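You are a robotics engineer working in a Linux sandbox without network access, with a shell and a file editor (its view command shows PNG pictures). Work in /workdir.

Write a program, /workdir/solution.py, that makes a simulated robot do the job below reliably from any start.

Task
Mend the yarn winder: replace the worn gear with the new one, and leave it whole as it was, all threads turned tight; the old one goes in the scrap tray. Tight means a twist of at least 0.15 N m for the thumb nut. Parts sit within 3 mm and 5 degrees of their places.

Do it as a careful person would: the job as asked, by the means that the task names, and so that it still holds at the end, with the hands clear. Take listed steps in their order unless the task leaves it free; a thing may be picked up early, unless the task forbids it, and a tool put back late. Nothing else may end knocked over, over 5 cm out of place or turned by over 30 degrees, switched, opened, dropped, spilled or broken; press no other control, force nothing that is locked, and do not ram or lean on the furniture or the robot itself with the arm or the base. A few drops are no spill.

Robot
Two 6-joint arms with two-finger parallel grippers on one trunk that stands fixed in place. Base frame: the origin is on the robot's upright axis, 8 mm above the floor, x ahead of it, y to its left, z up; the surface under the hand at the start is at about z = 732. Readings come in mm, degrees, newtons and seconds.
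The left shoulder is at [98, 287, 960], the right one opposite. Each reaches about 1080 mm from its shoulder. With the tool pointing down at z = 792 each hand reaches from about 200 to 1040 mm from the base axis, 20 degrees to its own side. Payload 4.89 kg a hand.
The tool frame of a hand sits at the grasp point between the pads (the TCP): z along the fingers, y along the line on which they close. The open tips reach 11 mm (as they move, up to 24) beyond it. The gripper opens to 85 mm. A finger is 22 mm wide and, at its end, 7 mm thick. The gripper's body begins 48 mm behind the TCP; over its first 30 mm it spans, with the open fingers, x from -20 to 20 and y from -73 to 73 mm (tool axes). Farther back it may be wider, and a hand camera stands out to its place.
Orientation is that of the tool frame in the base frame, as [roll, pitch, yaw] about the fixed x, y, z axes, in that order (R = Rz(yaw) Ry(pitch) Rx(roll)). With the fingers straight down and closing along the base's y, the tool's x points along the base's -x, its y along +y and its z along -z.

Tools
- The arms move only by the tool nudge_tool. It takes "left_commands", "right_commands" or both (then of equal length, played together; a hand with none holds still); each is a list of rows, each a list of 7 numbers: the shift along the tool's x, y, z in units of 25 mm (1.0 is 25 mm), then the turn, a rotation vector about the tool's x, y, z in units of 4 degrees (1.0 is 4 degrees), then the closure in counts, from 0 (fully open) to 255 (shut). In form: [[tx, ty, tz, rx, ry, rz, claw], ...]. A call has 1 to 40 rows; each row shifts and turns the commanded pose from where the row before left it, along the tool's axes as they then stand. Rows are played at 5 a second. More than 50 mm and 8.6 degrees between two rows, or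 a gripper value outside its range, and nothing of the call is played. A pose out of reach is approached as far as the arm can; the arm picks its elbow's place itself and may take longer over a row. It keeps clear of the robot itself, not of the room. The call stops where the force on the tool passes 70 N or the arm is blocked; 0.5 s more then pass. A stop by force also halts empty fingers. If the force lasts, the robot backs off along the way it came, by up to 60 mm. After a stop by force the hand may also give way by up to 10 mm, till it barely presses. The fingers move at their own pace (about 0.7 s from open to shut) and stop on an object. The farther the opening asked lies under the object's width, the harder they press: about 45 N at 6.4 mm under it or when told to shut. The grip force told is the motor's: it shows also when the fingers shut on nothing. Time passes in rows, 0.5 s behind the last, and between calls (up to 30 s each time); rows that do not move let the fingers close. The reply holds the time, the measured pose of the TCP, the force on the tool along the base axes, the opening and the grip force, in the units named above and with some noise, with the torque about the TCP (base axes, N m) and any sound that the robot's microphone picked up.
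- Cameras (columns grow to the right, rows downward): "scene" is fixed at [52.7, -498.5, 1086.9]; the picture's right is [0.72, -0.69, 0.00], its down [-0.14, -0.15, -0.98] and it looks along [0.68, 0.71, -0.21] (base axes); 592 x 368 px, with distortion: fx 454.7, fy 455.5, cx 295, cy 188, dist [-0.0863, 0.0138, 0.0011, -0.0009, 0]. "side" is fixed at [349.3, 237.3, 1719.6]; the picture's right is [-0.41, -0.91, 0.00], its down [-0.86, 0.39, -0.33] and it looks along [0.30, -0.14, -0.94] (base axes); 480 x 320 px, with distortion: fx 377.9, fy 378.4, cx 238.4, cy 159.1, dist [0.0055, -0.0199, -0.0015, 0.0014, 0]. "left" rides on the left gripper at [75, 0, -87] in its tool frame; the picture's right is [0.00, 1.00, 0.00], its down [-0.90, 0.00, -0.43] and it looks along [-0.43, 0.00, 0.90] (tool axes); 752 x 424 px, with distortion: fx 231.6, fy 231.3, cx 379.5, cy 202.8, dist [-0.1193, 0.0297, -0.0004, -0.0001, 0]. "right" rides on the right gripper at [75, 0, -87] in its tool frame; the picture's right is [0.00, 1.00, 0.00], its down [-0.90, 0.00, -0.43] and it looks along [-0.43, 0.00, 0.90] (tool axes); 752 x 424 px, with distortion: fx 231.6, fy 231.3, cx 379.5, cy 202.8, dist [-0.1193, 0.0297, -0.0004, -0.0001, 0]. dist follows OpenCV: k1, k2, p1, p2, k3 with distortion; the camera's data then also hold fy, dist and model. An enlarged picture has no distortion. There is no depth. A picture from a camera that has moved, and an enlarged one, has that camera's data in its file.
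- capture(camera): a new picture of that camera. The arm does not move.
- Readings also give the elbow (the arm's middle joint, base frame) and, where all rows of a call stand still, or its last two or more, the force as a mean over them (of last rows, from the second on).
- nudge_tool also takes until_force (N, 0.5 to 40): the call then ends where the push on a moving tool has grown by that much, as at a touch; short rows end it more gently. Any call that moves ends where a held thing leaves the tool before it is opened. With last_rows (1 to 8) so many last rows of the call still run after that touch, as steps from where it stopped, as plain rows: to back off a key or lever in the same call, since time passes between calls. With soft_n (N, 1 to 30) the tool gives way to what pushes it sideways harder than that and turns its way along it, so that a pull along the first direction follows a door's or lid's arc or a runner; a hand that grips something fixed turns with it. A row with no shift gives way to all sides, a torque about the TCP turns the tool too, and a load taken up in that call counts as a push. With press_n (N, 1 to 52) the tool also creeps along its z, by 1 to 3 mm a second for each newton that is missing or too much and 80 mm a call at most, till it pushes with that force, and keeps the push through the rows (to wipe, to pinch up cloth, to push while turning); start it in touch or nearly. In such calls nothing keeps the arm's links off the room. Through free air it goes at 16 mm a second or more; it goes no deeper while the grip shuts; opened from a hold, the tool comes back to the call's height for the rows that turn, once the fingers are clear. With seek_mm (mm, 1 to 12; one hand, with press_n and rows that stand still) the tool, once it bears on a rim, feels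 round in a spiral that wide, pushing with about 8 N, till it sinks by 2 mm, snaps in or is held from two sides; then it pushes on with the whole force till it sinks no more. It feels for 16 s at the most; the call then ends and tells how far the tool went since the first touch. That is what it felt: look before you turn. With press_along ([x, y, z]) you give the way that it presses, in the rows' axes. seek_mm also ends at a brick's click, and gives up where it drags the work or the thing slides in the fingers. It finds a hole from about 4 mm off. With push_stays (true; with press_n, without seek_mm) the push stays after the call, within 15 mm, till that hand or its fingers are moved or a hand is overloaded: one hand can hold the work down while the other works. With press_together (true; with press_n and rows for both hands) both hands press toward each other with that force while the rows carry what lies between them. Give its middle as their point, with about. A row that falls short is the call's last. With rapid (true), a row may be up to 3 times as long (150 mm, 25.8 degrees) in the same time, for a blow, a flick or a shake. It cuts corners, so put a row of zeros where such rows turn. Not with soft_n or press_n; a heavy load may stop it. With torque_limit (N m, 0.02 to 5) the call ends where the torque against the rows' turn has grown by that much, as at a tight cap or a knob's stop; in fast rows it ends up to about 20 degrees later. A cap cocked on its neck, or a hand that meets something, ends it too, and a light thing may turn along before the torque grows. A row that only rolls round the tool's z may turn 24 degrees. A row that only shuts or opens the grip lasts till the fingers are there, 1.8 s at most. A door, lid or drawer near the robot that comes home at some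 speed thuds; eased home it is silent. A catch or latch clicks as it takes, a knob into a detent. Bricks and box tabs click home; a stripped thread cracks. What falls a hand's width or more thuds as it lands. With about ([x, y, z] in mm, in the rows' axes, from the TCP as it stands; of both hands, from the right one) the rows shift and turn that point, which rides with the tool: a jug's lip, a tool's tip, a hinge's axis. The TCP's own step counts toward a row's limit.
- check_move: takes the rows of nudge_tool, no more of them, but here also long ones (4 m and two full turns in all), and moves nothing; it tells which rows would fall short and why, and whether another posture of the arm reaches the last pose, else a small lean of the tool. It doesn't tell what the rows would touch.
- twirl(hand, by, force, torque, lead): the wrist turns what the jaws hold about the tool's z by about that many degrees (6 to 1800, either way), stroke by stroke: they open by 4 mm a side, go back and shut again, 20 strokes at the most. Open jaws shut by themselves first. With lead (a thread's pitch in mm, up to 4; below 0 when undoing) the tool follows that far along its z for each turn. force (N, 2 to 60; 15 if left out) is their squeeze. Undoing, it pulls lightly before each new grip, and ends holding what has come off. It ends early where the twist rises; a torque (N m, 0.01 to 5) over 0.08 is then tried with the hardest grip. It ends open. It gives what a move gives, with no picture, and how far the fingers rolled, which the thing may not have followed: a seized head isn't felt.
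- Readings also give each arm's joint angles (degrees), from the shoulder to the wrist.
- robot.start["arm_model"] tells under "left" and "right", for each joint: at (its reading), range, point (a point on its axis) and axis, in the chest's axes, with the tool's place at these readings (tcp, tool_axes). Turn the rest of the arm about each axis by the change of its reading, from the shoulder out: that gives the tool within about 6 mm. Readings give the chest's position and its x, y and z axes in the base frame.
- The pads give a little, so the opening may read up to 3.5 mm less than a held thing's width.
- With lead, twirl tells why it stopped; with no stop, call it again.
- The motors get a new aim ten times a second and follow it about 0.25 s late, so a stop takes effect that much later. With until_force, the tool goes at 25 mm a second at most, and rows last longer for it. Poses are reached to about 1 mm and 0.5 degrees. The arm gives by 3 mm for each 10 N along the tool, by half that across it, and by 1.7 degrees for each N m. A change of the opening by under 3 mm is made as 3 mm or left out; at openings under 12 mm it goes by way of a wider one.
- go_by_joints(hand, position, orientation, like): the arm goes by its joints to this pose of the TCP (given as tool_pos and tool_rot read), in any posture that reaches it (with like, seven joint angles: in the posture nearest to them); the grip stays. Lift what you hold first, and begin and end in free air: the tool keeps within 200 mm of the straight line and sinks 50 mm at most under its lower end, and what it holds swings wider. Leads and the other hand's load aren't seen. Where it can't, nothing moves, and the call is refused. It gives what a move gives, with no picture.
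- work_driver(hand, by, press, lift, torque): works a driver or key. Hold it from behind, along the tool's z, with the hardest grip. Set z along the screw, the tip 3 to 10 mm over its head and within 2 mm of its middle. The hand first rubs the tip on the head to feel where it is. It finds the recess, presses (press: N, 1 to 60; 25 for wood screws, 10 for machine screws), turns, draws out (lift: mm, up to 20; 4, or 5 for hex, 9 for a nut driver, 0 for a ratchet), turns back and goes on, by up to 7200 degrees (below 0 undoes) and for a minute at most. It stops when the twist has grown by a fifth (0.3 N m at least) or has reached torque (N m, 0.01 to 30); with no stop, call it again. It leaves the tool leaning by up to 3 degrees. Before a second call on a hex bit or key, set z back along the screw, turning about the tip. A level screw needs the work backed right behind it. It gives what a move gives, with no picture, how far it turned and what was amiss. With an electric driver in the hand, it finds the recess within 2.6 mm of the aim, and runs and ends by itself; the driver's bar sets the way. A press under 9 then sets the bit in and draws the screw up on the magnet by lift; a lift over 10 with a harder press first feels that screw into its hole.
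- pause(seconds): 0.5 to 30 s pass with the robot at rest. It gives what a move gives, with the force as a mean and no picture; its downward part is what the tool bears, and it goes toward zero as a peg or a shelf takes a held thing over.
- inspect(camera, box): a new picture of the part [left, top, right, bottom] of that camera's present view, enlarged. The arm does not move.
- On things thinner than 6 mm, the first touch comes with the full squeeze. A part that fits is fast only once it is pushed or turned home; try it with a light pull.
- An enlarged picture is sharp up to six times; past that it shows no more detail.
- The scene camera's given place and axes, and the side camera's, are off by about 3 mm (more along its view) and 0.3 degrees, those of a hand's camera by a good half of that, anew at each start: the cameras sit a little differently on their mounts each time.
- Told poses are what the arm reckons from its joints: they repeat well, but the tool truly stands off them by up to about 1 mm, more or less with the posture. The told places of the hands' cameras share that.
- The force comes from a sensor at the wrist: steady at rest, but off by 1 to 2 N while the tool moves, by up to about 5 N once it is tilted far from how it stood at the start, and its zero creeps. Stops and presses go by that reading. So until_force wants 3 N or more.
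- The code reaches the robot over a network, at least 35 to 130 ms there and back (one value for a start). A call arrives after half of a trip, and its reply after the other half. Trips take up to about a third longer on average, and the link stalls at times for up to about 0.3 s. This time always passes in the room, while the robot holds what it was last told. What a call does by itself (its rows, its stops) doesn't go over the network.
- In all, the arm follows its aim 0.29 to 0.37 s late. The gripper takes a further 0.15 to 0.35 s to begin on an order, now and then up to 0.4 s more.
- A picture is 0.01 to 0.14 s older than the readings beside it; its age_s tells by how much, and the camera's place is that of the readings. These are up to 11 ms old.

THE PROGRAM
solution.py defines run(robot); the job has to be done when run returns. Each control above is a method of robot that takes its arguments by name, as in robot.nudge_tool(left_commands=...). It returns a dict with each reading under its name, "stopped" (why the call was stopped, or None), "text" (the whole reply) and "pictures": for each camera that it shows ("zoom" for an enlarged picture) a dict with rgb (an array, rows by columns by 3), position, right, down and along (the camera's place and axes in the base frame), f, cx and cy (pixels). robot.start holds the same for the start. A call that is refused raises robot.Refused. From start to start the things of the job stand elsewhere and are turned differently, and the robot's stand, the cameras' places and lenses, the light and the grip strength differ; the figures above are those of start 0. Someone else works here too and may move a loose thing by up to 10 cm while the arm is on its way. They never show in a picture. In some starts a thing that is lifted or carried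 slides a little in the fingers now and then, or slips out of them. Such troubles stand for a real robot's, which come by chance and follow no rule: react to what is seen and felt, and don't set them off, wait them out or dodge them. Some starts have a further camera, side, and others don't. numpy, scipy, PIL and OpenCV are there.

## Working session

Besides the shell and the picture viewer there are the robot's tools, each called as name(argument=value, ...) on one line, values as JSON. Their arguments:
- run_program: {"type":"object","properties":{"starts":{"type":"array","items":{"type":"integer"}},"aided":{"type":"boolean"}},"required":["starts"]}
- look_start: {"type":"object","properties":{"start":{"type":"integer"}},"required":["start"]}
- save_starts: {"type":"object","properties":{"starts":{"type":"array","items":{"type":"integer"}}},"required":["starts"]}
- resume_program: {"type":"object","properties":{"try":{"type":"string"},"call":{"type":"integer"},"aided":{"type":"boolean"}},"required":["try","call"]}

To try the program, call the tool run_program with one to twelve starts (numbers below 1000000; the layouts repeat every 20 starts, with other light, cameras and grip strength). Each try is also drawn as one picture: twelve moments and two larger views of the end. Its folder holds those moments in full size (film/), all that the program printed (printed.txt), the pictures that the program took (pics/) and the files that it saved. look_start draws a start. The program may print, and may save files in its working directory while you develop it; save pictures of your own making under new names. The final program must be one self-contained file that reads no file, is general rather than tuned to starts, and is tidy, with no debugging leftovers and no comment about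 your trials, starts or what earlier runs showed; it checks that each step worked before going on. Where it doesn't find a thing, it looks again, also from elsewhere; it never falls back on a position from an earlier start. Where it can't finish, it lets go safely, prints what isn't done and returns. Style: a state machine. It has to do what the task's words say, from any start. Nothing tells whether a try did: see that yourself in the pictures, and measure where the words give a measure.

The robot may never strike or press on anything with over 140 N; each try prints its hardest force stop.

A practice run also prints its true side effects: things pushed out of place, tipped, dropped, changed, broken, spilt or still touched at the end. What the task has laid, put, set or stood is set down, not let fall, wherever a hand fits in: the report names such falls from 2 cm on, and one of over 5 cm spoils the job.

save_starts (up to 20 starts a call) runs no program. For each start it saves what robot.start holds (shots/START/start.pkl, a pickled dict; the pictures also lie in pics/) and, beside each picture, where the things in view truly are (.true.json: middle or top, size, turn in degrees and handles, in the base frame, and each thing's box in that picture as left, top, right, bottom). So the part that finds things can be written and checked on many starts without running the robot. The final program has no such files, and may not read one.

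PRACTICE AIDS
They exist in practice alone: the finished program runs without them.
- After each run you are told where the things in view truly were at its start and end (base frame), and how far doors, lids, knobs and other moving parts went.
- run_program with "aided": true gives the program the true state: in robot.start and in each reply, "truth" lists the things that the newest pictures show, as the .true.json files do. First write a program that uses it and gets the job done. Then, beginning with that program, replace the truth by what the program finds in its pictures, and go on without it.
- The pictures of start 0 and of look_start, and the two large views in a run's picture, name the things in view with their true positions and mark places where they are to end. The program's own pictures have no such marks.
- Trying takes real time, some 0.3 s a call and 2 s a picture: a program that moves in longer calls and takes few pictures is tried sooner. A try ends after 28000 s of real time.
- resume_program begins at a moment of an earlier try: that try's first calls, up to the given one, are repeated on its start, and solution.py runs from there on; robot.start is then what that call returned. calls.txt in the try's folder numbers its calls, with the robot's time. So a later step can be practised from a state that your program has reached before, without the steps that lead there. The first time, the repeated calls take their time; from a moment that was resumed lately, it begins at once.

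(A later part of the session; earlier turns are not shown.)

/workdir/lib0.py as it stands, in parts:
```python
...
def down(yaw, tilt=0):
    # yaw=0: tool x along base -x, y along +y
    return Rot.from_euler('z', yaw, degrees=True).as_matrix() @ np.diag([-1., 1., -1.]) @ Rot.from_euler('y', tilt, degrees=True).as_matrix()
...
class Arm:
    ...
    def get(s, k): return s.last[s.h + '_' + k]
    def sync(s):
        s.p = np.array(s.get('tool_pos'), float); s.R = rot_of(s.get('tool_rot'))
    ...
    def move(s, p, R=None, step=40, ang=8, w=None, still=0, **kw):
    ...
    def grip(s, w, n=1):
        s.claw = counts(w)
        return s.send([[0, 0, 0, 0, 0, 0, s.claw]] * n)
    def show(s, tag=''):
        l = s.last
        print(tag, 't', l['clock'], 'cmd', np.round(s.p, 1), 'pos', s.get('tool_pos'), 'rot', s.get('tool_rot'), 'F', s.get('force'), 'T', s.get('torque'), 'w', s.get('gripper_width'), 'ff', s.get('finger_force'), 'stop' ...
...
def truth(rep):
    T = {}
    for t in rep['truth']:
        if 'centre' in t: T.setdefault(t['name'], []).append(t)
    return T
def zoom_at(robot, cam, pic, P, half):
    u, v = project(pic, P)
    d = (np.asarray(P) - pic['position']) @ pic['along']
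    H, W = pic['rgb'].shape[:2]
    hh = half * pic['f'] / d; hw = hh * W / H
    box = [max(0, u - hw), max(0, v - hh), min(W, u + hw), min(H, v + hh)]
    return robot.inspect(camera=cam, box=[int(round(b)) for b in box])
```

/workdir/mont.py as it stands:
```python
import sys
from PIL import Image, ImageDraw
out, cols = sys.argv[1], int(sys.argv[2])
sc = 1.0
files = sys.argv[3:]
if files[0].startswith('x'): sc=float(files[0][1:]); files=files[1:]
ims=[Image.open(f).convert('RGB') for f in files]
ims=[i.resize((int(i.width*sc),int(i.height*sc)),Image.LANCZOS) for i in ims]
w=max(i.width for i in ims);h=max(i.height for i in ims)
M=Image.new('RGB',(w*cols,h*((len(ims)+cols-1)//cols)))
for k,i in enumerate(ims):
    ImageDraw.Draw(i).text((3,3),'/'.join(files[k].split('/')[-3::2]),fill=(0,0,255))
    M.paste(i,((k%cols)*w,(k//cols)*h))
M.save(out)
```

View /workdir/pics/a.png

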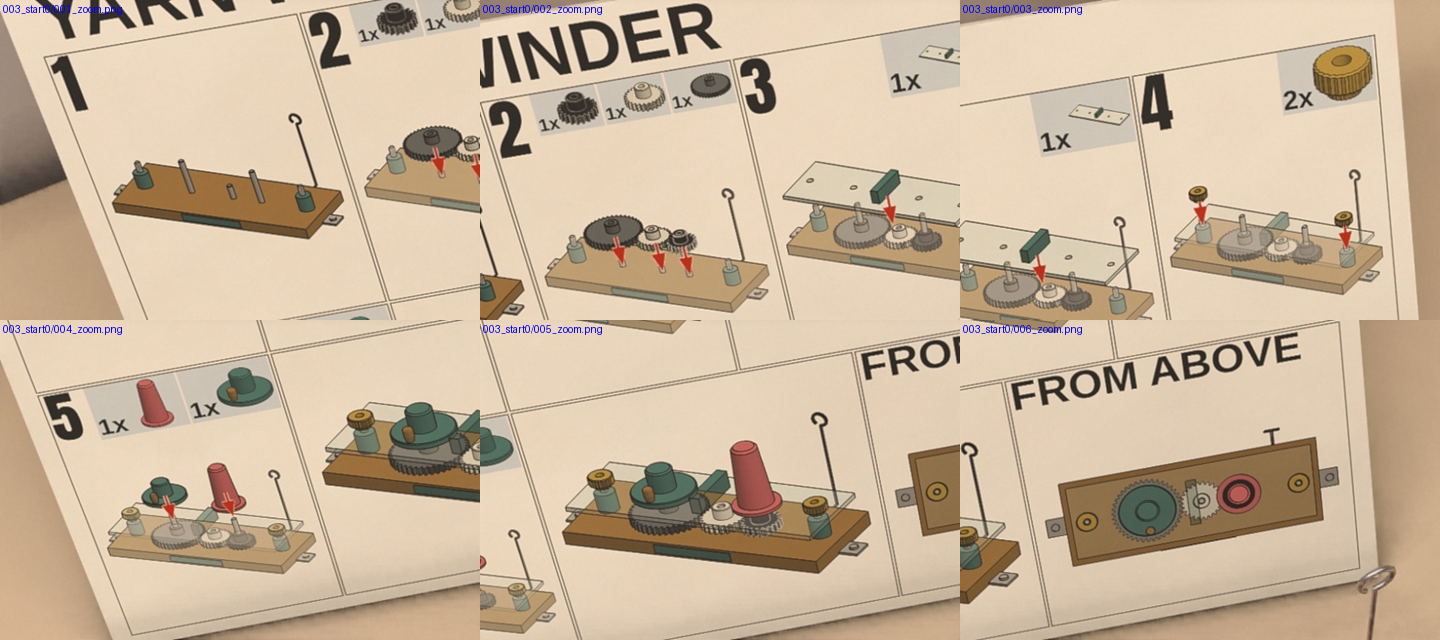

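View /workdir/pics/b.png

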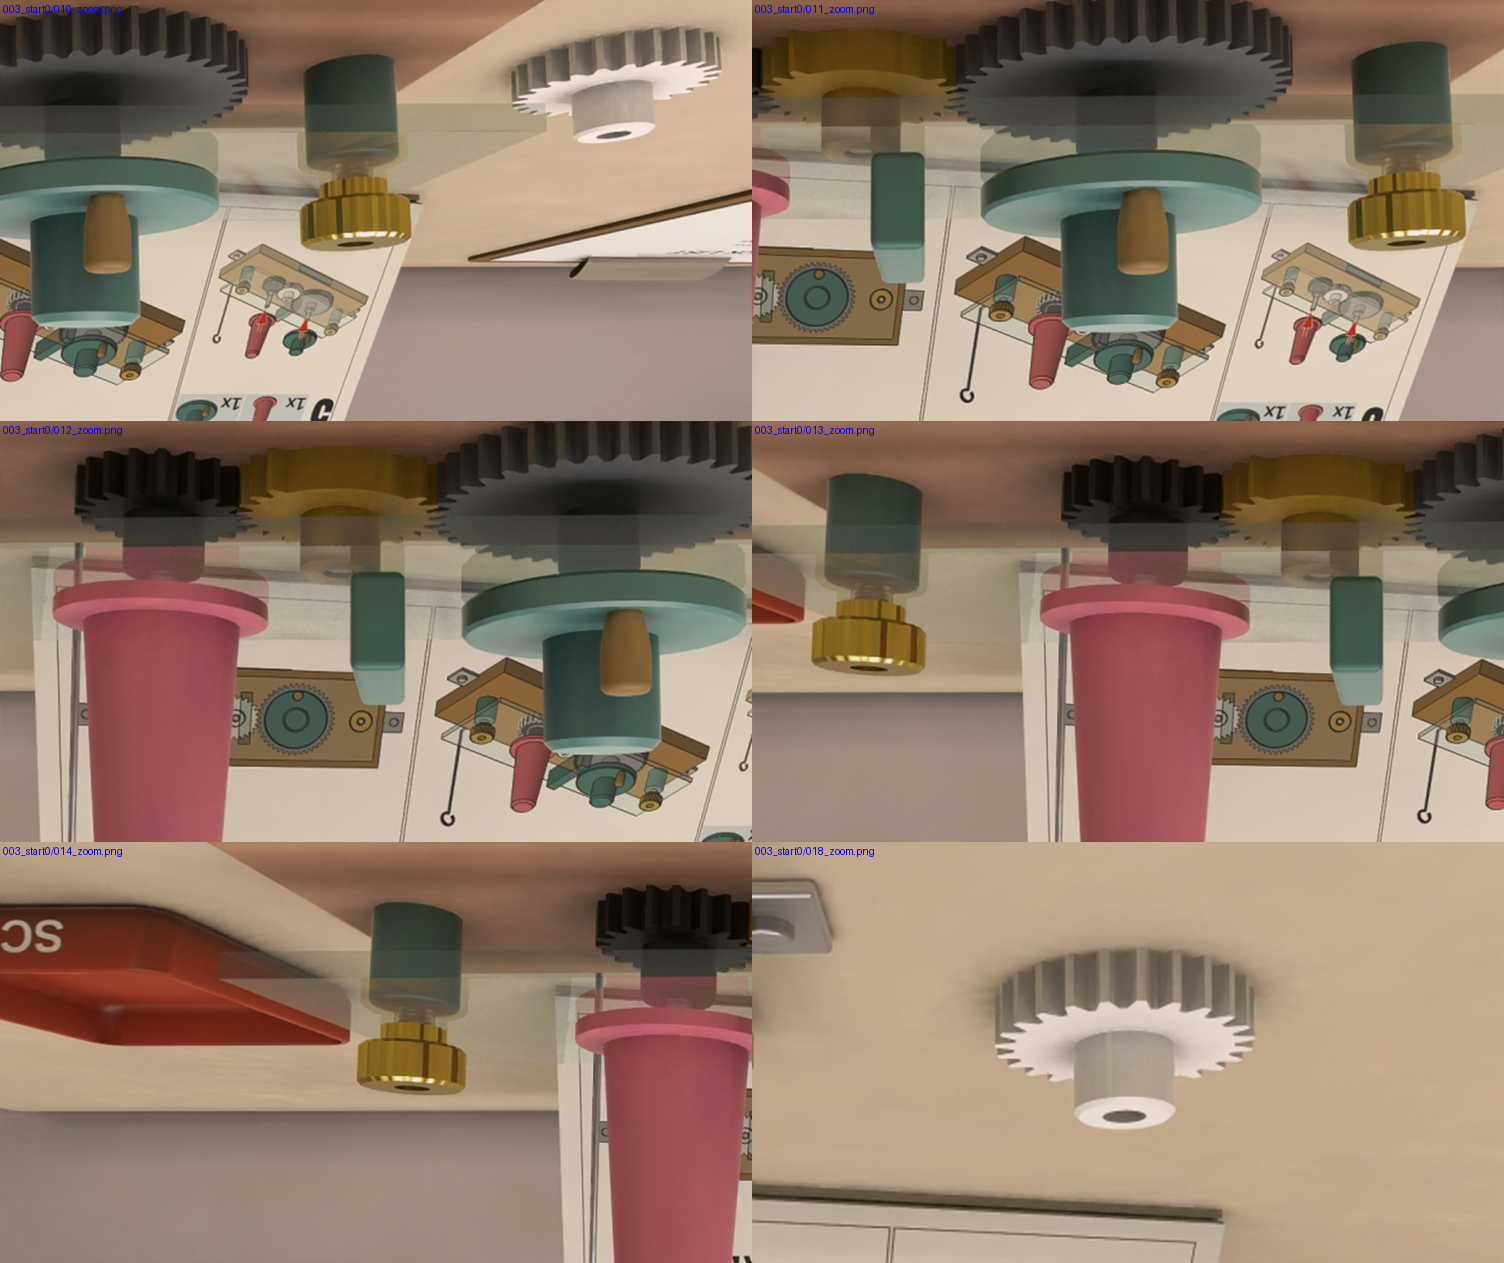

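```bash
cd /workdir; cat > exp1.py <<'E'
def run(robot):
    T = truth(robot.start)
    cov = T['gear cover'][0]
    n = sorted([np.array(t['centre']) for t in T['thumb nut']], key=lambda p: -p[1])
    U = (n[1]-n[0]); U/=np.linalg.norm(U); V = np.cross([0,0,1],U)
    O = (n[0]+n[1])/2; O[2] = cov['foot_top_z'][0]-43
    W = lambda u,v,z: O+U*u+V*v+[0,0,z]
    yaw = np.degrees(np.arctan2(V[1],V[0])); R=down(yaw)
    B = Arm(robot,'right'); B.move([500,-550,1100]); B.show('park')
    A = Arm(robot, 'left')
    def snap(P,half=45):
        pic = robot.capture(camera='left')['pictures']['left']
        r=zoom_at(robot,'left',pic,P,half)
        print('   truth',[(t['name'],t['centre'],t['yaw'],t['tilt']) for t in r['truth'] if 'centre' in t])
    for name,u,zg,w,foot in (('cone',54,122,28,50),('wheel',-54,85,28,50)):
        A.move(W(u,0,200),R,w=55,still=2); A.show(name+' above')
        A.move(W(u,0,zg),step=20,still=2); A.show('at')
        A.grip(0); A.show('grip')
        for k in range(8):
            A.move(A.p+[0,0,4],still=2); A.show('pull')
        A.move(W(u,0,zg+50),step=10); A.show('up')
        snap(A.p+[0,0,-30],60)
        A.move(W(u,-130,zg+50)); 
        A.move(W(u,-130,zg-foot+8),step=20); A.show('low')
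        A.move(W(u,-130,zg-foot-5),step=2,until_force=4); A.show('touch')
        A.grip(55); A.show('open')
        A.move(W(u,-130,200)); 
    A.move(W(0,0,200)); A.move(W(0,0,130),w=85)
    snap(W(54,0,60),25);snap(W(-54,0,60),25)
    A.move(W(-125,0,130),w=40)
    A.move(W(-125,0,76),step=20,still=2); A.show('nut')
    r=A.last=robot.twirl(hand='left',by=-360,force=30,torque=1.0,lead=-1.25); print(r['text']); A.sync(); A.show()
    snap(W(-125,0,60),25)
E
cat lib0.py exp1.py > solution.py
```

```text
(no output)
```

run_program(starts=[0], aided=true)

```text
start 0: the program ran to its end; ended at 102 s after 50 calls; force stops 0; side effects: none; picture: runs/004_start0/film.png
truly, at the start (base frame, mm): large gear middle [641.0, 163.0, 762.0], turned -89.0 degrees; small gear middle [643.0, 55.0, 762.0], turned -89.0 degrees; new gear middle [679.0, 336.0, 744.0], turned 23.0 degrees; gear cover middle [642.0, 109.0, 789.0], turned -89.0 degrees; thumb nut middle [639.0, 234.0, 789.0], turned -89.0 degrees; thumb nut middle [645.0, -16.0, 789.0], turned -89.0 degrees; hand wheel middle [641.0, 163.0, 800.0], turned -89.0 degrees; winding cone middle [643.0, 55.0, 824.0], turned -89.0 degrees; worn gear middle [642.0, 99.0, 762.0], turned -89.0 degrees; scrap tray top [739.0, -169.0, 736.0], turned -89.0 degrees; scrap tray middle [739.0, -169.0, 743.0], turned -89.0 degrees
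truly, at the end (base frame, mm): large gear middle [641.0, 163.0, 762.0], turned -89.0 degrees; small gear middle [643.0, 55.0, 762.0], turned -89.0 degrees; new gear middle [679.0, 336.0, 744.0], turned 23.0 degrees; gear cover middle [642.0, 109.0, 789.0], turned -89.0 degrees; thumb nut middle [639.0, 234.0, 791.0], turned -89.0 degrees; thumb nut middle [645.0, -16.0, 789.0], turned -89.0 degrees; hand wheel middle [511.0, 161.0, 750.0], turned -89.0 degrees; winding cone middle [513.0, 53.0, 774.0], turned -89.0 degrees; worn gear middle [642.0, 99.0, 762.0], turned -89.0 degrees; scrap tray top [739.0, -169.0, 736.0], turned -89.0 degrees; leaflet middle [913.0, 161.0, 865.0], turned -103.0 degrees; scrap tray middle [739.0, -169.0, 743.0], turned -89.0 degrees
[639.0, 234.0, 789.0], -89.0, 0), ('thumb nut', [645.0, -16.0, 789.0], -89.0, 0), ('hand wheel', [511.0, 161.0, 750.0], -89.0, 0), ('winding cone', [513.0, 53.0, 774.0], -89.0, 0), ('worn gear', [642.0, 99.0, 762.0], -89.0, 0), ('leaflet', [913.0, 161.0, 865.0], -103.0, 0), ('scrap tray', [739.0, -169.0, 743.0], -89.0, 0)]
   truth [('large gear', [641.0, 163.0, 762.0], -89.0, 0), ('small gear', [643.0, 55.0, 762.0], -89.0, 0), ('new gear', [679.0, 336.0, 744.0], 23.0, 0), ('gear cover', [642.0, 109.0, 789.0], -89.0, 0), ('thumb nut', [639.0, 234.0, 789.0], -89.0, 0), ('thumb nut', [645.0, -16.0, 789.0], -89.0, 0), ('hand wheel', [511.0, 161.0, 750.0], -89.0, 0), ('winding cone', [513.0, 53.0, 774.0], -89.0, 0), ('worn gear', [642.0, 99.0, 762.0], -89.0, 0), ('leaflet', [913.0, 161.0, 865.0], -103.0, 0), ('scrap tray', [739.0, -169.0, 743.0], -89.0, 0)]
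nut t 62.7 cmd [639. 234. 808.] pos [638.7, 233.7, 808.6] rot [-179.9, -0.1, -178.6] F [0.7, -0.4, 1.1] T [0.05, 0.11, 0.02] w 40.0 ff 0.1 stop None
clock: 101.5
left_tool_pos: [638.8, 233.5, 810.3]
left_tool_rot: [179.8, 0.1, -178.8]
left_force: [0.5, -0.2, -0.6]
left_mean force: [0.64, -0.31, -0.49]
left_torque: [0.05, 0.1, 0.02]
left_gripper_width: 38.8
left_finger_force: 0.0
left_joint angles: [5.2, 30.2, 0.0, 104.4, 134.7, 90.2, 6.4]
left_elbow: [272.0, 394.0, 1327.1]
right_tool_pos: [499.6, -549.3, 1100.3]
right_tool_rot: [-180.0, 0.0, 179.9]
right_force: [-0.3, -0.6, -0.1]
right_mean force: [-0.35, -0.28, -0.05]
right_torque: [0.09, -0.03, 0.02]
right_gripper_width: 85.2
right_finger_force: 0.0
right_joint angles: [-33.4, -7.0, 0.0, 102.8, 95.7, 90.0, -33.4]
right_elbow: [20.8, -385.9, 1382.2]
chest position: [-0.1, 0.1, 959.9]
chest axes: [[1.0, 0.0, 0.0], [0.0, 1.0, 0.0], [0.0, 0.0, 1.0]]
fingers rolled: -360.0
strokes: 4
 t 101.5 cmd [638.8 233.5 810.3] pos [638.8, 233.5, 810.3] rot [179.8, 0.1, -178.8] F [0.5, -0.2, -0.6] T [0.05, 0.1, 0.02] w 38.8 ff 0.0 stop None
   truth [('large gear', [641.0, 163.0, 762.0], -89.0, 0), ('small gear', [643.0, 55.0, 762.0], -89.0, 0), ('new gear', [679.0, 336.0, 744.0], 23.0, 0), ('gear cover', [642.0, 109.0, 789.0], -89.0, 0), ('thumb nut', [639.0, 234.0, 791.0], -89.0, 0), ('thumb nut', [645.0, -16.0, 789.0], -89.0, 0), ('hand wheel', [511.0, 161.0, 750.0], -89.0, 0), ('winding cone', [513.0, 53.0, 774.0], -89.0, 0), ('worn gear', [642.0, 99.0, 762.0], -89.0, 0), ('leaflet', [913.0, 161.0, 865.0], -103.0, 0), ('scrap tray', [739.0, -169.0, 743.0], -89.0, 0)]
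```

```bash
cd /workdir; R=runs/004_start0; grep -v truth $R/printed.txt | head -34; Z=($(ls $R/pics/*.png | grep -v 000_)); python3 mont.py pics/a.png 2 ${Z[@]}
```

```text
park t 2.9 cmd [ 500. -550. 1100.] pos [499.6, -550.1, 1100.2] rot [179.8, 0.0, -180.0] F [-0.1, 0.3, -0.3] T [-0.03, 0.0, 0.01] w 85.2 ff 0.0 stop None
cone above t 6.2 cmd [643.3  55.  932. ] pos [643.0, 55.6, 931.3] rot [-179.8, -0.1, -178.6] F [0.7, 0.0, 0.0] T [0.01, 0.11, -0.01] w 55.2 ff 0.0 stop None
at t 8.1 cmd [643.3  55.  854. ] pos [642.4, 56.0, 853.3] rot [-179.8, -0.1, -178.6] F [0.4, -0.9, 0.4] T [0.13, 0.05, 0.0] w 55.2 ff 0.1 stop None
grip t 9.6 cmd [643.3  55.  854. ] pos [642.4, 54.9, 853.6] rot [-179.6, 0.0, -178.6] F [0.6, -3.5, 0.7] T [0.05, 0.05, 0.0] w 31.6 ff 44.7 stop None
pull t 10.8 cmd [643.3  55.  858. ] pos [642.4, 54.9, 853.6] rot [-179.6, -0.2, -178.5] F [1.0, -3.9, -7.8] T [-0.01, 0.02, 0.03] w 31.6 ff 44.9 stop None
pull t 12.1 cmd [643.3  55.  862. ] pos [642.4, 54.9, 853.6] rot [-179.7, -0.2, -178.5] F [2.9, -5.2, -16.3] T [-0.01, -0.03, 0.06] w 31.6 ff 44.9 stop None
pull t 13.4 cmd [643.3  55.  866. ] pos [642.9, 55.3, 866.1] rot [-179.9, 0.2, -178.6] F [1.3, -2.5, -0.6] T [-0.17, 0.06, -0.01] w 31.6 ff 44.8 stop None
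pull t 14.7 cmd [643.3  55.  870. ] pos [643.1, 55.1, 868.9] rot [179.9, 0.1, -178.6] F [1.2, -1.4, -0.6] T [-0.01, 0.11, 0.0] w 31.6 ff 44.7 stop None
pull t 16.0 cmd [643.3  55.  874. ] pos [643.1, 55.2, 873.6] rot [-180.0, 0.0, -178.6] F [-0.7, -2.9, 0.1] T [-0.05, 0.04, 0.01] w 31.6 ff 44.9 stop None
pull t 17.3 cmd [643.3  55.  878. ] pos [643.1, 55.3, 877.6] rot [179.8, 0.1, -178.6] F [-0.4, -0.7, -0.2] T [0.1, -0.05, -0.02] w 31.6 ff 45.0 stop None
pull t 18.6 cmd [643.3  55.  882. ] pos [642.9, 55.4, 881.2] rot [179.8, 0.0, -178.6] F [-0.1, -1.0, -0.4] T [0.15, 0.01, 0.01] w 31.6 ff 44.5 stop None
pull t 19.9 cmd [643.3  55.  886. ] pos [643.1, 55.4, 885.4] rot [179.8, 0.0, -178.6] F [0.0, -0.1, 0.1] T [0.01, 0.01, -0.01] w 31.6 ff 44.4 stop None
up t 21.0 cmd [643.3  55.  904. ] pos [643.3, 55.3, 903.5] rot [179.8, 0.1, -178.6] F [1.0, 0.0, -1.0] T [0.0, 0.16, -0.01] w 31.6 ff 44.8 stop None
low t 24.2 cmd [513.3  51.9 812. ] pos [513.1, 52.0, 811.5] rot [179.8, 0.1, -178.6] F [0.8, -1.0, -0.6] T [0.15, 0.14, 0.02] w 31.6 ff 44.0 stop None
touch t 26.1 cmd [512.7  52.  804.2] pos [512.7, 52.0, 804.2] rot [179.8, 0.0, -178.6] F [0.6, -1.3, 0.4] T [0.17, 0.07, 0.0] w 31.6 ff 44.1 stop stopped in row 6 (left hand): the force on the tool changed by as much as was asked; the commanded pose now lies on the row's line, as far along as the tool got
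open t 27.6 cmd [512.7  52.  804.2] pos [512.7, 52.0, 804.2] rot [179.8, 0.0, -178.6] F [0.9, -1.4, 0.7] T [0.21, 0.14, 0.0] w 54.8 ff 0.0 stop None
wheel above t 31.1 cmd [640.7 163.  932. ] pos [641.0, 164.3, 931.3] rot [179.9, 0.0, -178.6] F [-0.1, -1.0, 0.4] T [0.14, -0.01, -0.02] w 54.8 ff 0.0 stop None
at t 33.4 cmd [640.7 163.  817. ] pos [641.2, 163.7, 816.1] rot [179.9, 0.0, -178.6] F [0.7, -0.7, 0.6] T [0.12, 0.1, -0.02] w 54.8 ff 0.0 stop None
grip t 35.6 cmd [640.7 163.  817. ] pos [641.1, 162.8, 816.0] rot [-179.9, 0.0, -178.6] F [0.4, -3.5, 0.7] T [0.04, 0.03, 0.0] w 28.0 ff 44.9 stop None
pull t 36.9 cmd [640.7 163.  821. ] pos [641.1, 162.9, 816.0] rot [-179.9, 0.0, -178.6] F [3.2, -6.3, -8.7] T [0.15, -0.04, 0.01] w 28.0 ff 45.0 stop None
pull t 38.1 cmd [640.7 163.  825. ] pos [641.2, 163.5, 824.6] rot [-179.7, 0.0, -178.6] F [0.4, -4.2, -0.5] T [0.1, 0.07, 0.01] w 28.0 ff 44.9 stop None
pull t 39.5 cmd [640.7 163.  829. ] pos [641.2, 163.2, 827.8] rot [-179.9, 0.0, -178.6] F [0.5, -1.4, 0.0] T [0.2, 0.08, 0.01] w 28.0 ff 45.1 stop None
pull t 40.8 cmd [640.7 163.  833. ] pos [641.1, 163.4, 832.0] rot [-179.9, 0.0, -178.6] F [0.4, -0.6, -0.4] T [0.05, 0.06, -0.02] w 28.0 ff 44.7 stop None
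pull t 42.1 cmd [640.7 163.  837. ] pos [640.9, 163.1, 835.9] rot [-179.9, 0.0, -178.6] F [1.0, -1.0, -0.6] T [0.12, 0.15, -0.01] w 28.0 ff 44.9 stop None
pull t 43.4 cmd [640.7 163.  841. ] pos [640.9, 163.4, 839.7] rot [-179.9, 0.0, -178.6] F [0.7, -1.0, -1.0] T [0.16, 0.09, -0.02] w 28.0 ff 44.7 stop None
pull t 44.7 cmd [640.7 163.  845. ] pos [640.9, 163.3, 844.1] rot [-179.9, 0.0, -178.6] F [0.9, -0.5, -1.6] T [0.08, 0.14, -0.01] w 28.0 ff 45.4 stop None
pull t 46.0 cmd [640.7 163.  849. ] pos [640.9, 163.3, 848.1] rot [-179.9, 0.0, -178.6] F [0.6, -0.6, -0.9] T [0.07, 0.1, -0.02] w 28.0 ff 44.6 stop None
up t 47.1 cmd [640.7 163.  867. ] pos [641.1, 163.2, 866.2] rot [-179.9, 0.0, -178.6] F [0.7, -1.3, -0.5] T [0.19, 0.07, 0.0] w 28.0 ff 44.3 stop None
low t 50.4 cmd [510.7 159.9 775. ] pos [511.2, 160.8, 773.9] rot [-179.9, 0.0, -178.6] F [1.5, -0.8, 0.3] T [0.1, 0.22, 0.0] w 28.0 ff 44.8 stop None
touch t 52.2 cmd [511.6 160.7 766.2] pos [511.6, 160.7, 766.2] rot [-179.9, 0.0, -178.6] F [0.5, -0.9, 0.9] T [0.11, 0.09, 0.01] w 28.0 ff 44.8 stop stopped in row 7 (left hand): the force on the tool changed by as much as was asked; the commanded pose now lies on the row's line, as far along as the tool got
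open t 53.8 cmd [511.6 160.7 766.2] pos [511.5, 160.7, 766.2] rot [-179.9, 0.0, -178.6] F [0.5, -0.6, 0.5] T [0.1, 0.08, 0.01] w 54.8 ff 0.0 stop None
nut t 62.7 cmd [639. 234. 808.] pos [638.7, 233.7, 808.6] rot [-179.9, -0.1, -178.6] F [0.7, -0.4, 1.1] T [0.05, 0.11, 0.02] w 40.0 ff 0.1 stop None
clock: 101.5
left_tool_pos: [638.8, 233.5, 810.3]
```

View /workdir/pics/a.png

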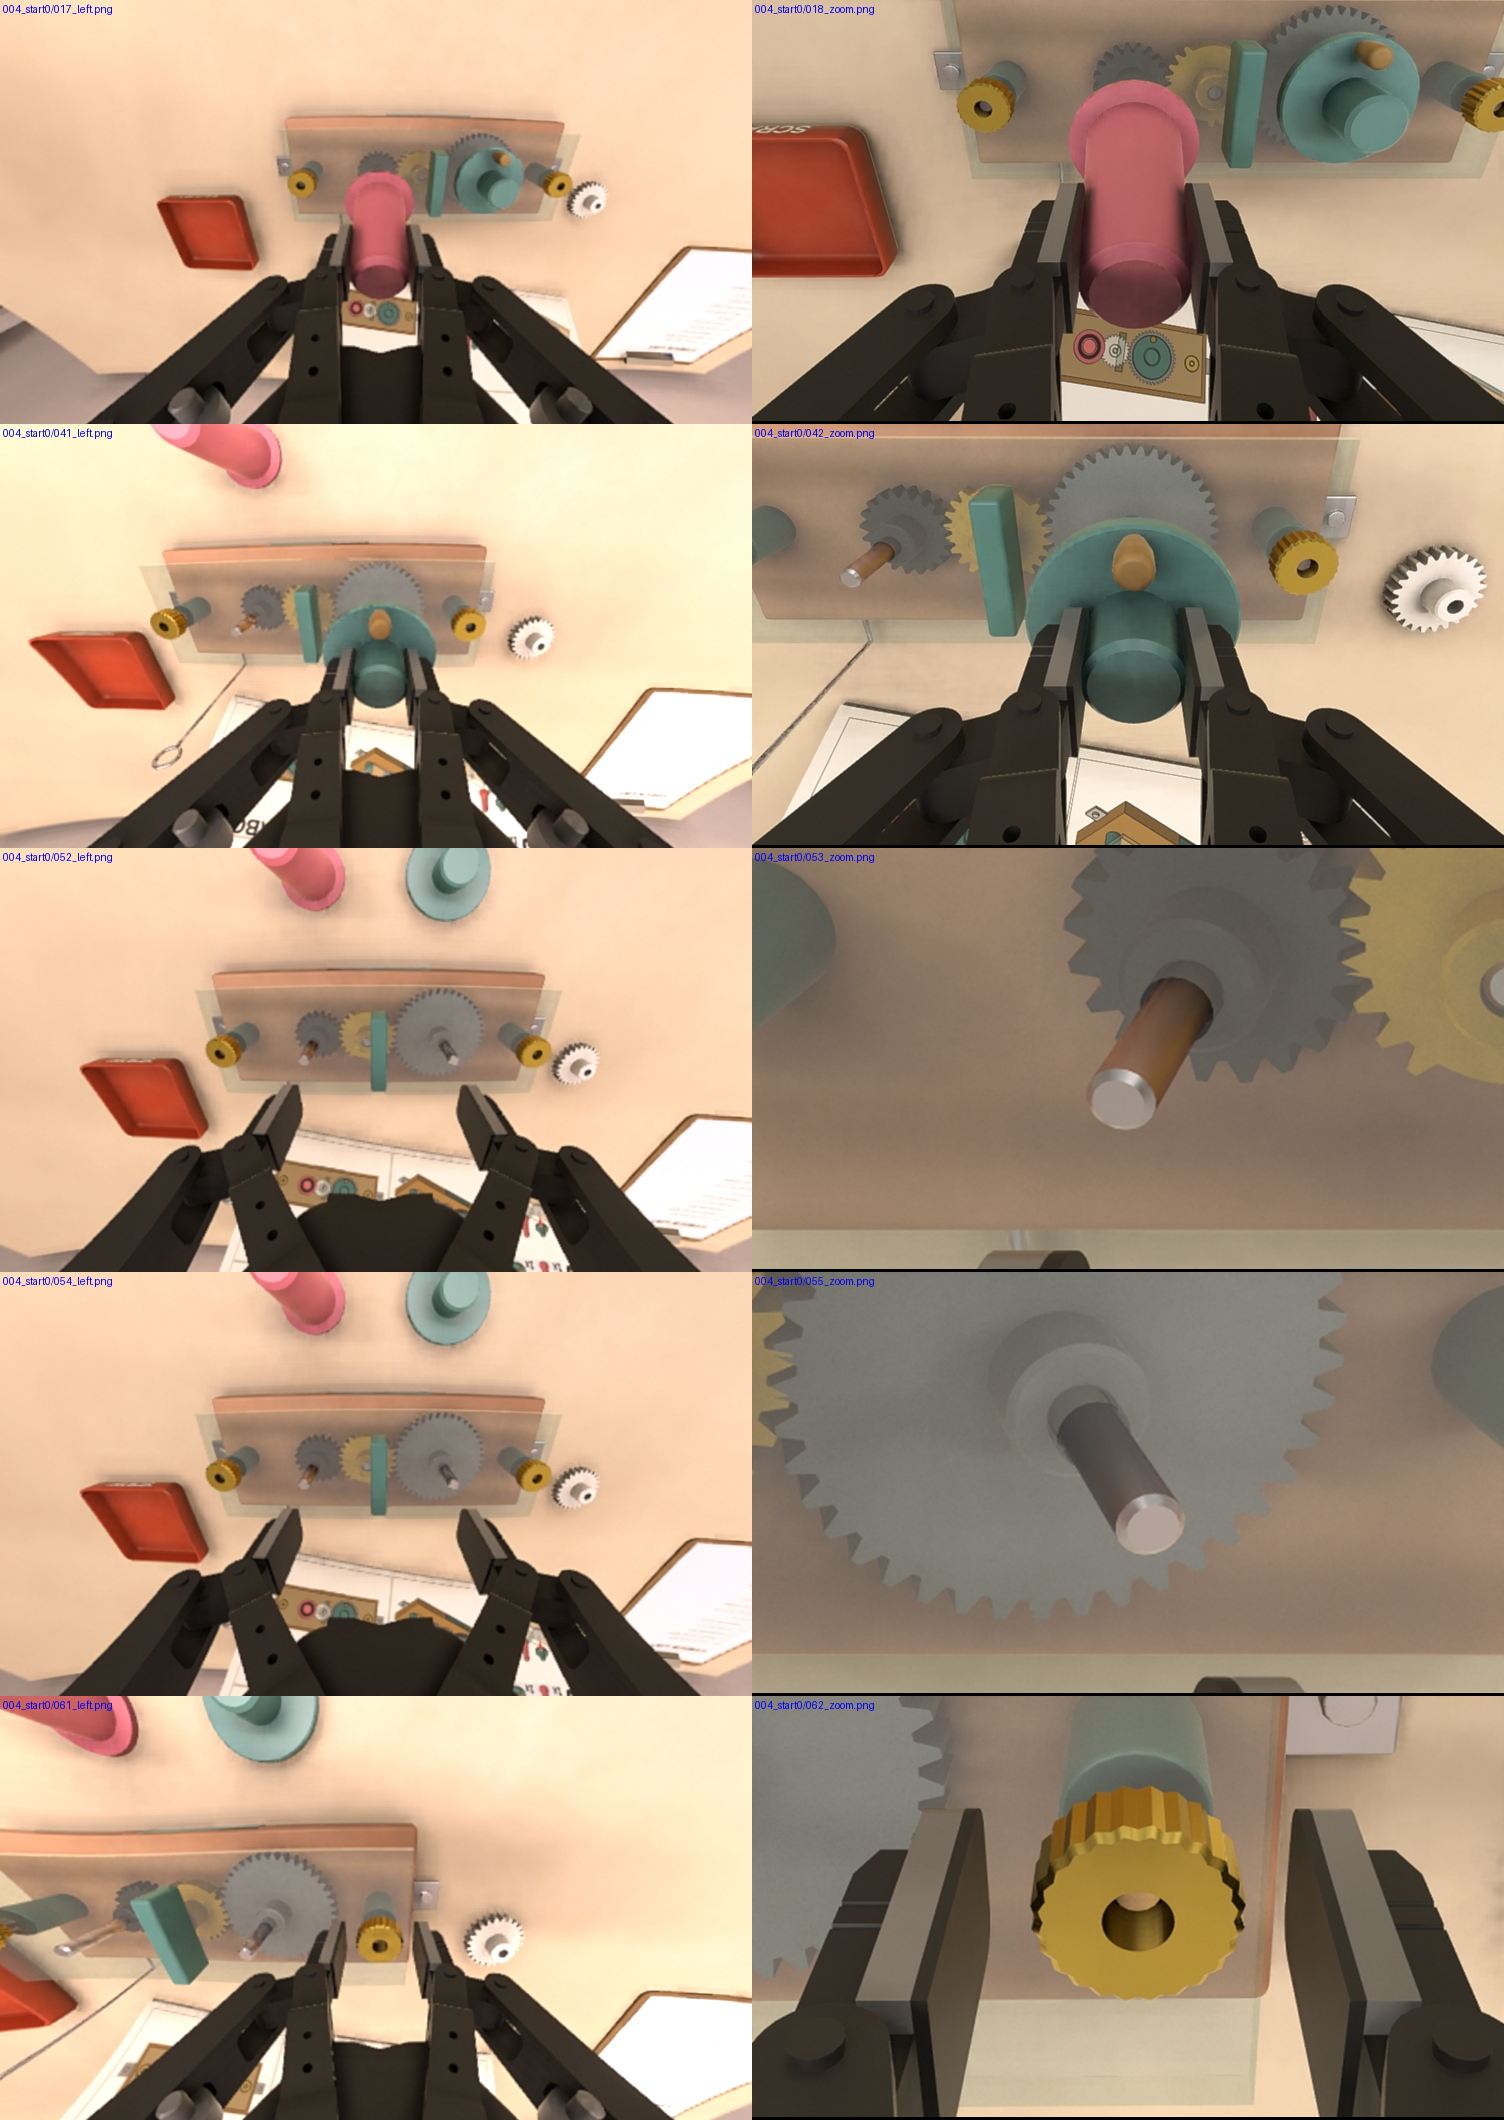

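```bash
cd /workdir; cat >> lib0.py <<'E'
def setup0(robot):
    n = [np.array([639.,234,789]), np.array([645.,-16,789])]
    U = (n[1]-n[0]); U/=np.linalg.norm(U); V = np.cross([0,0,1],U)
    O = (n[0]+n[1])/2; O[2] = 732
    W = lambda u,v,z: O+U*u+V*v+[0,0,z]
    yaw = np.degrees(np.arctan2(V[1],V[0])); R=down(yaw)
    A = Arm(robot, 'left')
    def snap(P,half=45,names=()):
        pic = robot.capture(camera='left')['pictures']['left']
        r=zoom_at(robot,'left',pic,P,half)
        print('   truth',[(t['name'],t['centre'],t['yaw'],t['tilt']) for t in r['truth'] if 'centre' in t and t['name'] in names])
    return A,W,R,yaw,snap
def extra(r):
    print('   |',' | '.join(l for l in r['text'].split('\n') if not l.startswith(('left_','right_','chest','clock'))))
E
cat > exp1.py <<'E'
def run(robot):
    robot.start = robot.pause(seconds=0.5)
    A,W,R,yaw,snap = setup0(robot)
    for k in range(6):
        r=A.last=robot.twirl(hand='left',by=-360,force=15,lead=-2); extra(r); A.sync(); A.show()
        snap(W(-125,0,60),25,['thumb nut'])
        if A.get('gripper_width')<30: break
    A.claw=255
    A.move(W(-125,0,110),step=10); A.show('up')
    A.move(W(-125,0,110),R); A.show('up')
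    snap(A.p+[0,0,-20],35,['thumb nut'])
    A.move(W(-125,-110,110)); A.move(W(-125,-110,36),step=20);
    A.move(W(-125,-110,22),step=2,until_force=4); A.show('touch')
    A.grip(40); A.move(W(-125,-110,130)); A.move(W(-125,0,130)); A.move(W(125,0,130),step=20); A.show()
    snap(W(125,0,60),35,['thumb nut'])
    robot.capture(camera='scene')
    A.move(W(125,0,76),step=10,still=2,until_force=8); A.show('nut')
    robot.inspect(camera='scene', box=[260, 140, 460, 300])
    r=A.last=robot.twirl(hand='left',by=-1800,force=15,torque=1.0,lead=-2); extra(r); A.sync(); A.show()
    snap(W(125,0,60),25,['thumb nut'])
E
cat lib0.py exp1.py > solution.py
```

```text
(no output)
```

resume_program(try="runs/004_start0", call=50, aided=true)

```text
start 0: the program ran to its end; ended at 406 s after 38 calls; force stops 0; side effects: none; picture: runs/005_start0/film.png
truly, at the start (base frame, mm): large gear middle [641.0, 163.0, 762.0], turned -89.0 degrees; small gear middle [643.0, 55.0, 762.0], turned -89.0 degrees; new gear middle [679.0, 336.0, 744.0], turned 23.0 degrees; gear cover middle [642.0, 109.0, 789.0], turned -89.0 degrees; thumb nut middle [639.0, 234.0, 789.0], turned -89.0 degrees; thumb nut middle [645.0, -16.0, 789.0], turned -89.0 degrees; hand wheel middle [641.0, 163.0, 800.0], turned -89.0 degrees; winding cone middle [643.0, 55.0, 824.0], turned -89.0 degrees; worn gear middle [642.0, 99.0, 762.0], turned -89.0 degrees; scrap tray top [739.0, -169.0, 736.0], turned -89.0 degrees; scrap tray middle [739.0, -169.0, 743.0], turned -89.0 degrees
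truly, at the end (base frame, mm): large gear middle [641.0, 163.0, 762.0], turned -89.0 degrees; small gear middle [643.0, 55.0, 762.0], turned -89.0 degrees; new gear middle [679.0, 336.0, 744.0], turned 23.0 degrees; gear cover middle [642.0, 109.0, 789.0], turned -89.0 degrees; thumb nut middle [529.0, 232.0, 740.0], turned -81.0 degrees; thumb nut middle [645.0, -16.0, 792.0], turned 32.0 degrees; hand wheel middle [511.0, 161.0, 750.0], turned -89.0 degrees; winding cone middle [513.0, 53.0, 774.0], turned -89.0 degrees; worn gear middle [642.0, 99.0, 762.0], turned -89.0 degrees; scrap tray top [739.0, -169.0, 736.0], turned -89.0 degrees; scrap tray middle [739.0, -169.0, 743.0], turned -89.0 degrees; leaflet middle [913.0, 161.0, 865.0], turned -103.0 degrees
   truth [('thumb nut', [639.0, 234.0, 794.0], -87.0, 0), ('thumb nut', [645.0, -16.0, 789.0], -89.0, 0)]
   | fingers rolled: -360.0 | strokes: 4
 t 262.1 cmd [639.3 233.4 817.6] pos [639.3, 233.4, 817.6] rot [178.7, -0.1, -178.8] F [0.2, -1.6, 0.4] T [0.23, 0.04, -0.03] w 38.8 ff 0.1 stop None
   truth [('thumb nut', [639.0, 234.0, 796.0], -85.0, 0), ('thumb nut', [645.0, -16.0, 789.0], -89.0, 0)]
   | fingers rolled: -360.0 | strokes: 4
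 t 304.0 cmd [639.2 233.2 820.5] pos [639.2, 233.2, 820.5] rot [178.6, 0.1, -178.0] F [0.6, -0.6, 0.1] T [0.1, 0.1, 0.01] w 38.4 ff 0.1 stop None
   truth [('thumb nut', [639.0, 234.0, 797.0], -81.0, 0), ('thumb nut', [645.0, -16.0, 789.0], -89.0, 0)]
   | fingers rolled: -140.0 | strokes: 2 | stopped: it has come off its thread and is still held
 t 313.0 cmd [638.9 232.9 825.3] pos [638.9, 232.9, 825.3] rot [-179.1, 0.9, -37.9] F [0.5, -0.9, -0.8] T [0.14, 0.08, -0.01] w 26.0 ff 45.0 stop it has come off its thread and is still held
   truth [('thumb nut', [639.0, 234.0, 802.0], 59.0, 3), ('thumb nut', [645.0, -16.0, 789.0], -89.0, 0)]
up t 314.2 cmd [639. 234. 842.] pos [638.7, 234.5, 842.3] rot [-179.1, 0.9, -37.9] F [0.8, -0.9, -1.2] T [0.14, 0.13, -0.03] w 26.0 ff 44.5 stop None
up t 318.5 cmd [639. 234. 842.] pos [638.7, 233.6, 842.3] rot [-179.8, -0.1, -178.5] F [0.3, -1.1, -0.4] T [0.17, 0.05, -0.01] w 26.0 ff 44.6 stop None
   truth [('thumb nut', [639.0, 234.0, 819.0], -82.0, 2), ('thumb nut', [645.0, -16.0, 789.0], -89.0, 0)]
touch t 322.8 cmd [529.5 231.7 764. ] pos [529.5, 231.7, 764.0] rot [-179.8, 0.0, -178.4] F [0.1, -0.8, 0.8] T [0.14, 0.02, 0.01] w 26.0 ff 45.2 stop stopped in row 4 (left hand): the force on the tool changed by as much as was asked; the commanded pose now lies on the row's line, as far along as the tool got
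 t 330.0 cmd [645. -16. 862.] pos [642.9, -16.3, 861.0] rot [-179.9, -0.2, -178.3] F [0.0, -0.2, 0.6] T [0.04, 0.0, 0.0] w 40.4 ff 0.1 stop None
   truth [('thumb nut', [529.0, 232.0, 740.0], -81.0, 0), ('thumb nut', [645.0, -16.0, 789.0], -89.0, 0)]
nut t 333.4 cmd [645. -16. 808.] pos [643.2, -16.4, 807.1] rot [-179.8, -0.1, -178.4] F [0.3, -1.4, 0.7] T [0.22, 0.07, 0.0] w 40.4 ff 0.1 stop None
   | fingers rolled: -840.0 | strokes: 6
 t 405.9 cmd [645.1 -16.3 811.6] pos [645.1, -16.3, 811.6] rot [179.7, 0.1, -59.1] F [0.4, -1.1, 0.6] T [0.14, 0.04, 0.0] w 38.8 ff 0.1 stop None
   truth [('thumb nut', [529.0, 232.0, 740.0], -81.0, 0), ('thumb nut', [645.0, -16.0, 792.0], 32.0, 0)]
```

```bash
cd /workdir; R=runs/005_start0; head -12 $R/printed.txt; Z=($(ls $R/pics/*zoom.png)); echo ${#Z[@]}; python3 mont.py pics/a.png 2 ${Z[@]: -6}
```

```text
   | fingers rolled: -360.0 | strokes: 4
 t 140.9 cmd [639.3 233.4 812.1] pos [639.3, 233.4, 812.1] rot [179.0, 0.2, -179.0] F [1.0, -1.0, 0.0] T [0.16, 0.16, -0.01] w 38.8 ff 0.0 stop None
   truth [('thumb nut', [639.0, 234.0, 792.0], -89.0, 0), ('thumb nut', [645.0, -16.0, 789.0], -89.0, 0)]
   | fingers rolled: -360.0 | strokes: 4
 t 180.9 cmd [639.1 233.1 813.9] pos [639.1, 233.1, 813.9] rot [178.1, 0.2, -178.7] F [0.2, -1.5, 0.3] T [0.22, 0.04, -0.01] w 38.8 ff 0.0 stop None
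   truth [('thumb nut', [639.0, 234.0, 793.0], -88.0, 0), ('thumb nut', [645.0, -16.0, 789.0], -89.0, 0)]
   | fingers rolled: -360.0 | strokes: 4
 t 222.4 cmd [639.  233.  815.9] pos [639.0, 233.0, 815.9] rot [178.1, 0.2, -179.1] F [0.4, -0.8, 0.3] T [0.12, 0.08, 0.0] w 38.8 ff 0.1 stop None
   truth [('thumb nut', [639.0, 234.0, 794.0], -87.0, 0), ('thumb nut', [645.0, -16.0, 789.0], -89.0, 0)]
   | fingers rolled: -360.0 | strokes: 4
 t 262.1 cmd [639.3 233.4 817.6] pos [639.3, 233.4, 817.6] rot [178.7, -0.1, -178.8] F [0.2, -1.6, 0.4] T [0.23, 0.04, -0.03] w 38.8 ff 0.1 stop None
   truth [('thumb nut', [639.0, 234.0, 796.0], -85.0, 0), ('thumb nut', [645.0, -16.0, 789.0], -89.0, 0)]
11
```

View /workdir/pics/a.png

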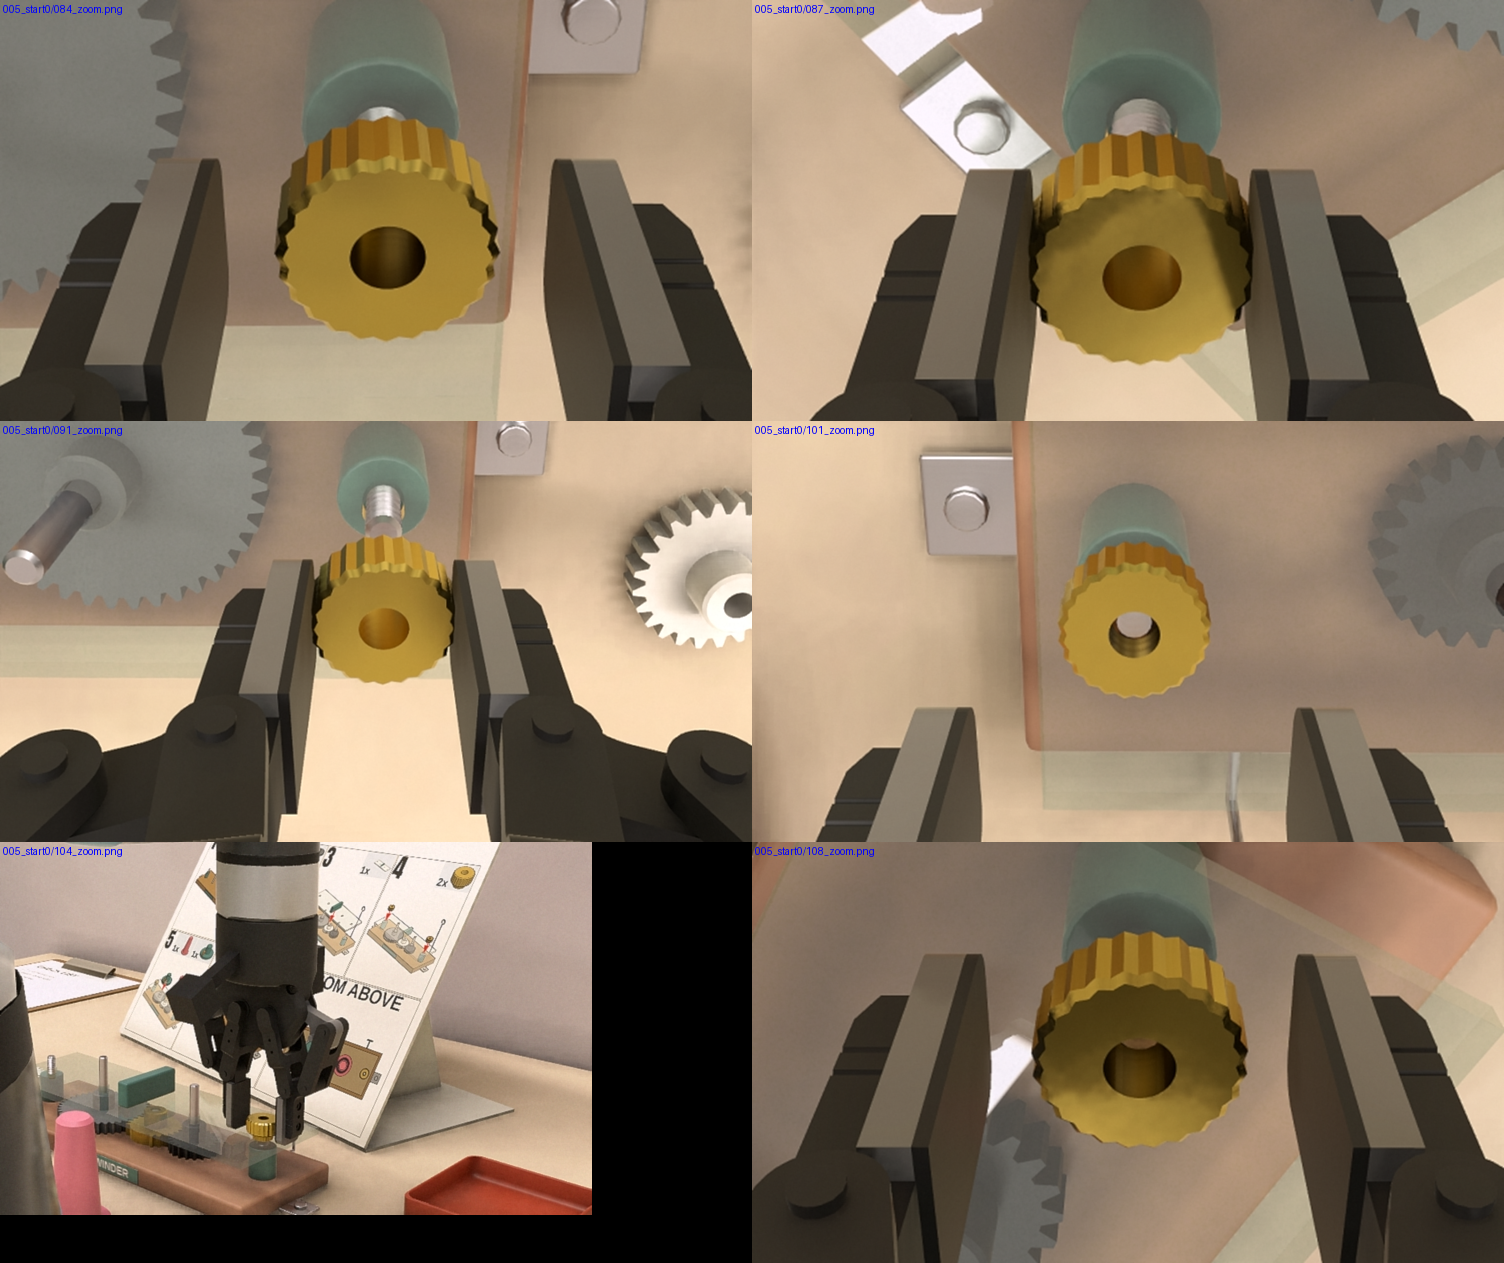

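```bash
cd /workdir; cat > exp1.py <<'E'
def run(robot):
    robot.start = robot.pause(seconds=0.5)
    A,W,R,yaw,snap = setup0(robot)
    for k in range(6):
        z=A.p[2]; A.move([*W(125,0,0)[:2],z-1],R)
        r=A.last=robot.twirl(hand='left',by=-1800,force=15,lead=-1.25); extra(r); A.sync(); A.show()
        if A.get('gripper_width')<30: break
    A.claw=255
    A.move(W(125,0,100),step=10); A.show('up')
    A.move(W(125,0,100),R); A.show('up')
    snap(A.p+[0,0,-20],35,['thumb nut'])
    A.move(W(125,-110,100)); A.move(W(125,-110,36),step=20);
    A.move(W(125,-110,22),step=2,until_force=4); A.show('touch')
    A.grip(40); A.move(W(125,-110,180)); A.move(W(0,0,180)); 
    A.move(W(0,0,76),step=20,w=30,still=2); A.show('cover')
    snap(W(0,0,60),50,['gear cover'])
    A.grip(0); A.show('grip')
    for k in range(5):
        A.move(A.p+[0,0,8],still=2); A.show('pull')
    A.move(W(0,0,130)); A.show('up')
    snap(A.p+[0,0,-20],50,['gear cover'])
    A.move(W(0,0,190)); A.move(W(0,-240,190),step=25);A.move(W(0,-240,42),step=25);
    A.move(W(0,-240,25),step=2,until_force=4); A.show('touch')
    A.grip(30); A.move(W(0,-240,180)); snap(W(0,-240,10),90,['gear cover'])
    A.move(W(10,0,180)); A.move(W(10,0,100),w=50,still=2); snap(W(10,0,35),35,['worn gear'])
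    A.move(W(10,0,100),w=30,still=2)
    A.move(W(10,0,57),step=10,still=2,until_force=8); A.show('gear'); snap(W(10,0,35),45,['worn gear'])
    A.grip(0); A.show('grip')
    for k in range(5):
        A.move(A.p+[0,0,5],still=2); A.show('pull')
    A.move(W(10,0,120)); A.show('up'); snap(A.p+[0,0,-20],45,['worn gear'])
    A.move(W(10,0,200)); A.move(W(280,0,200)); A.move(W(280,90,200)); A.move(W(280,90,55),step=25);
    A.move(W(280,90,35),step=2,until_force=4); A.show('touch')
    A.grip(35); A.move(W(280,90,200)); snap(W(280,90,10),70,['worn gear']); A.move(W(280,0,200)); A.move(W(10,0,200));
    A.move(W(10,0,100),w=50,still=2); snap(W(10,0,35),35,['worn gear'])
E
cat lib0.py exp1.py > solution.py; tail -1 runs/005_start0/calls.txt
```

```text
88 406.1 s inspect
```

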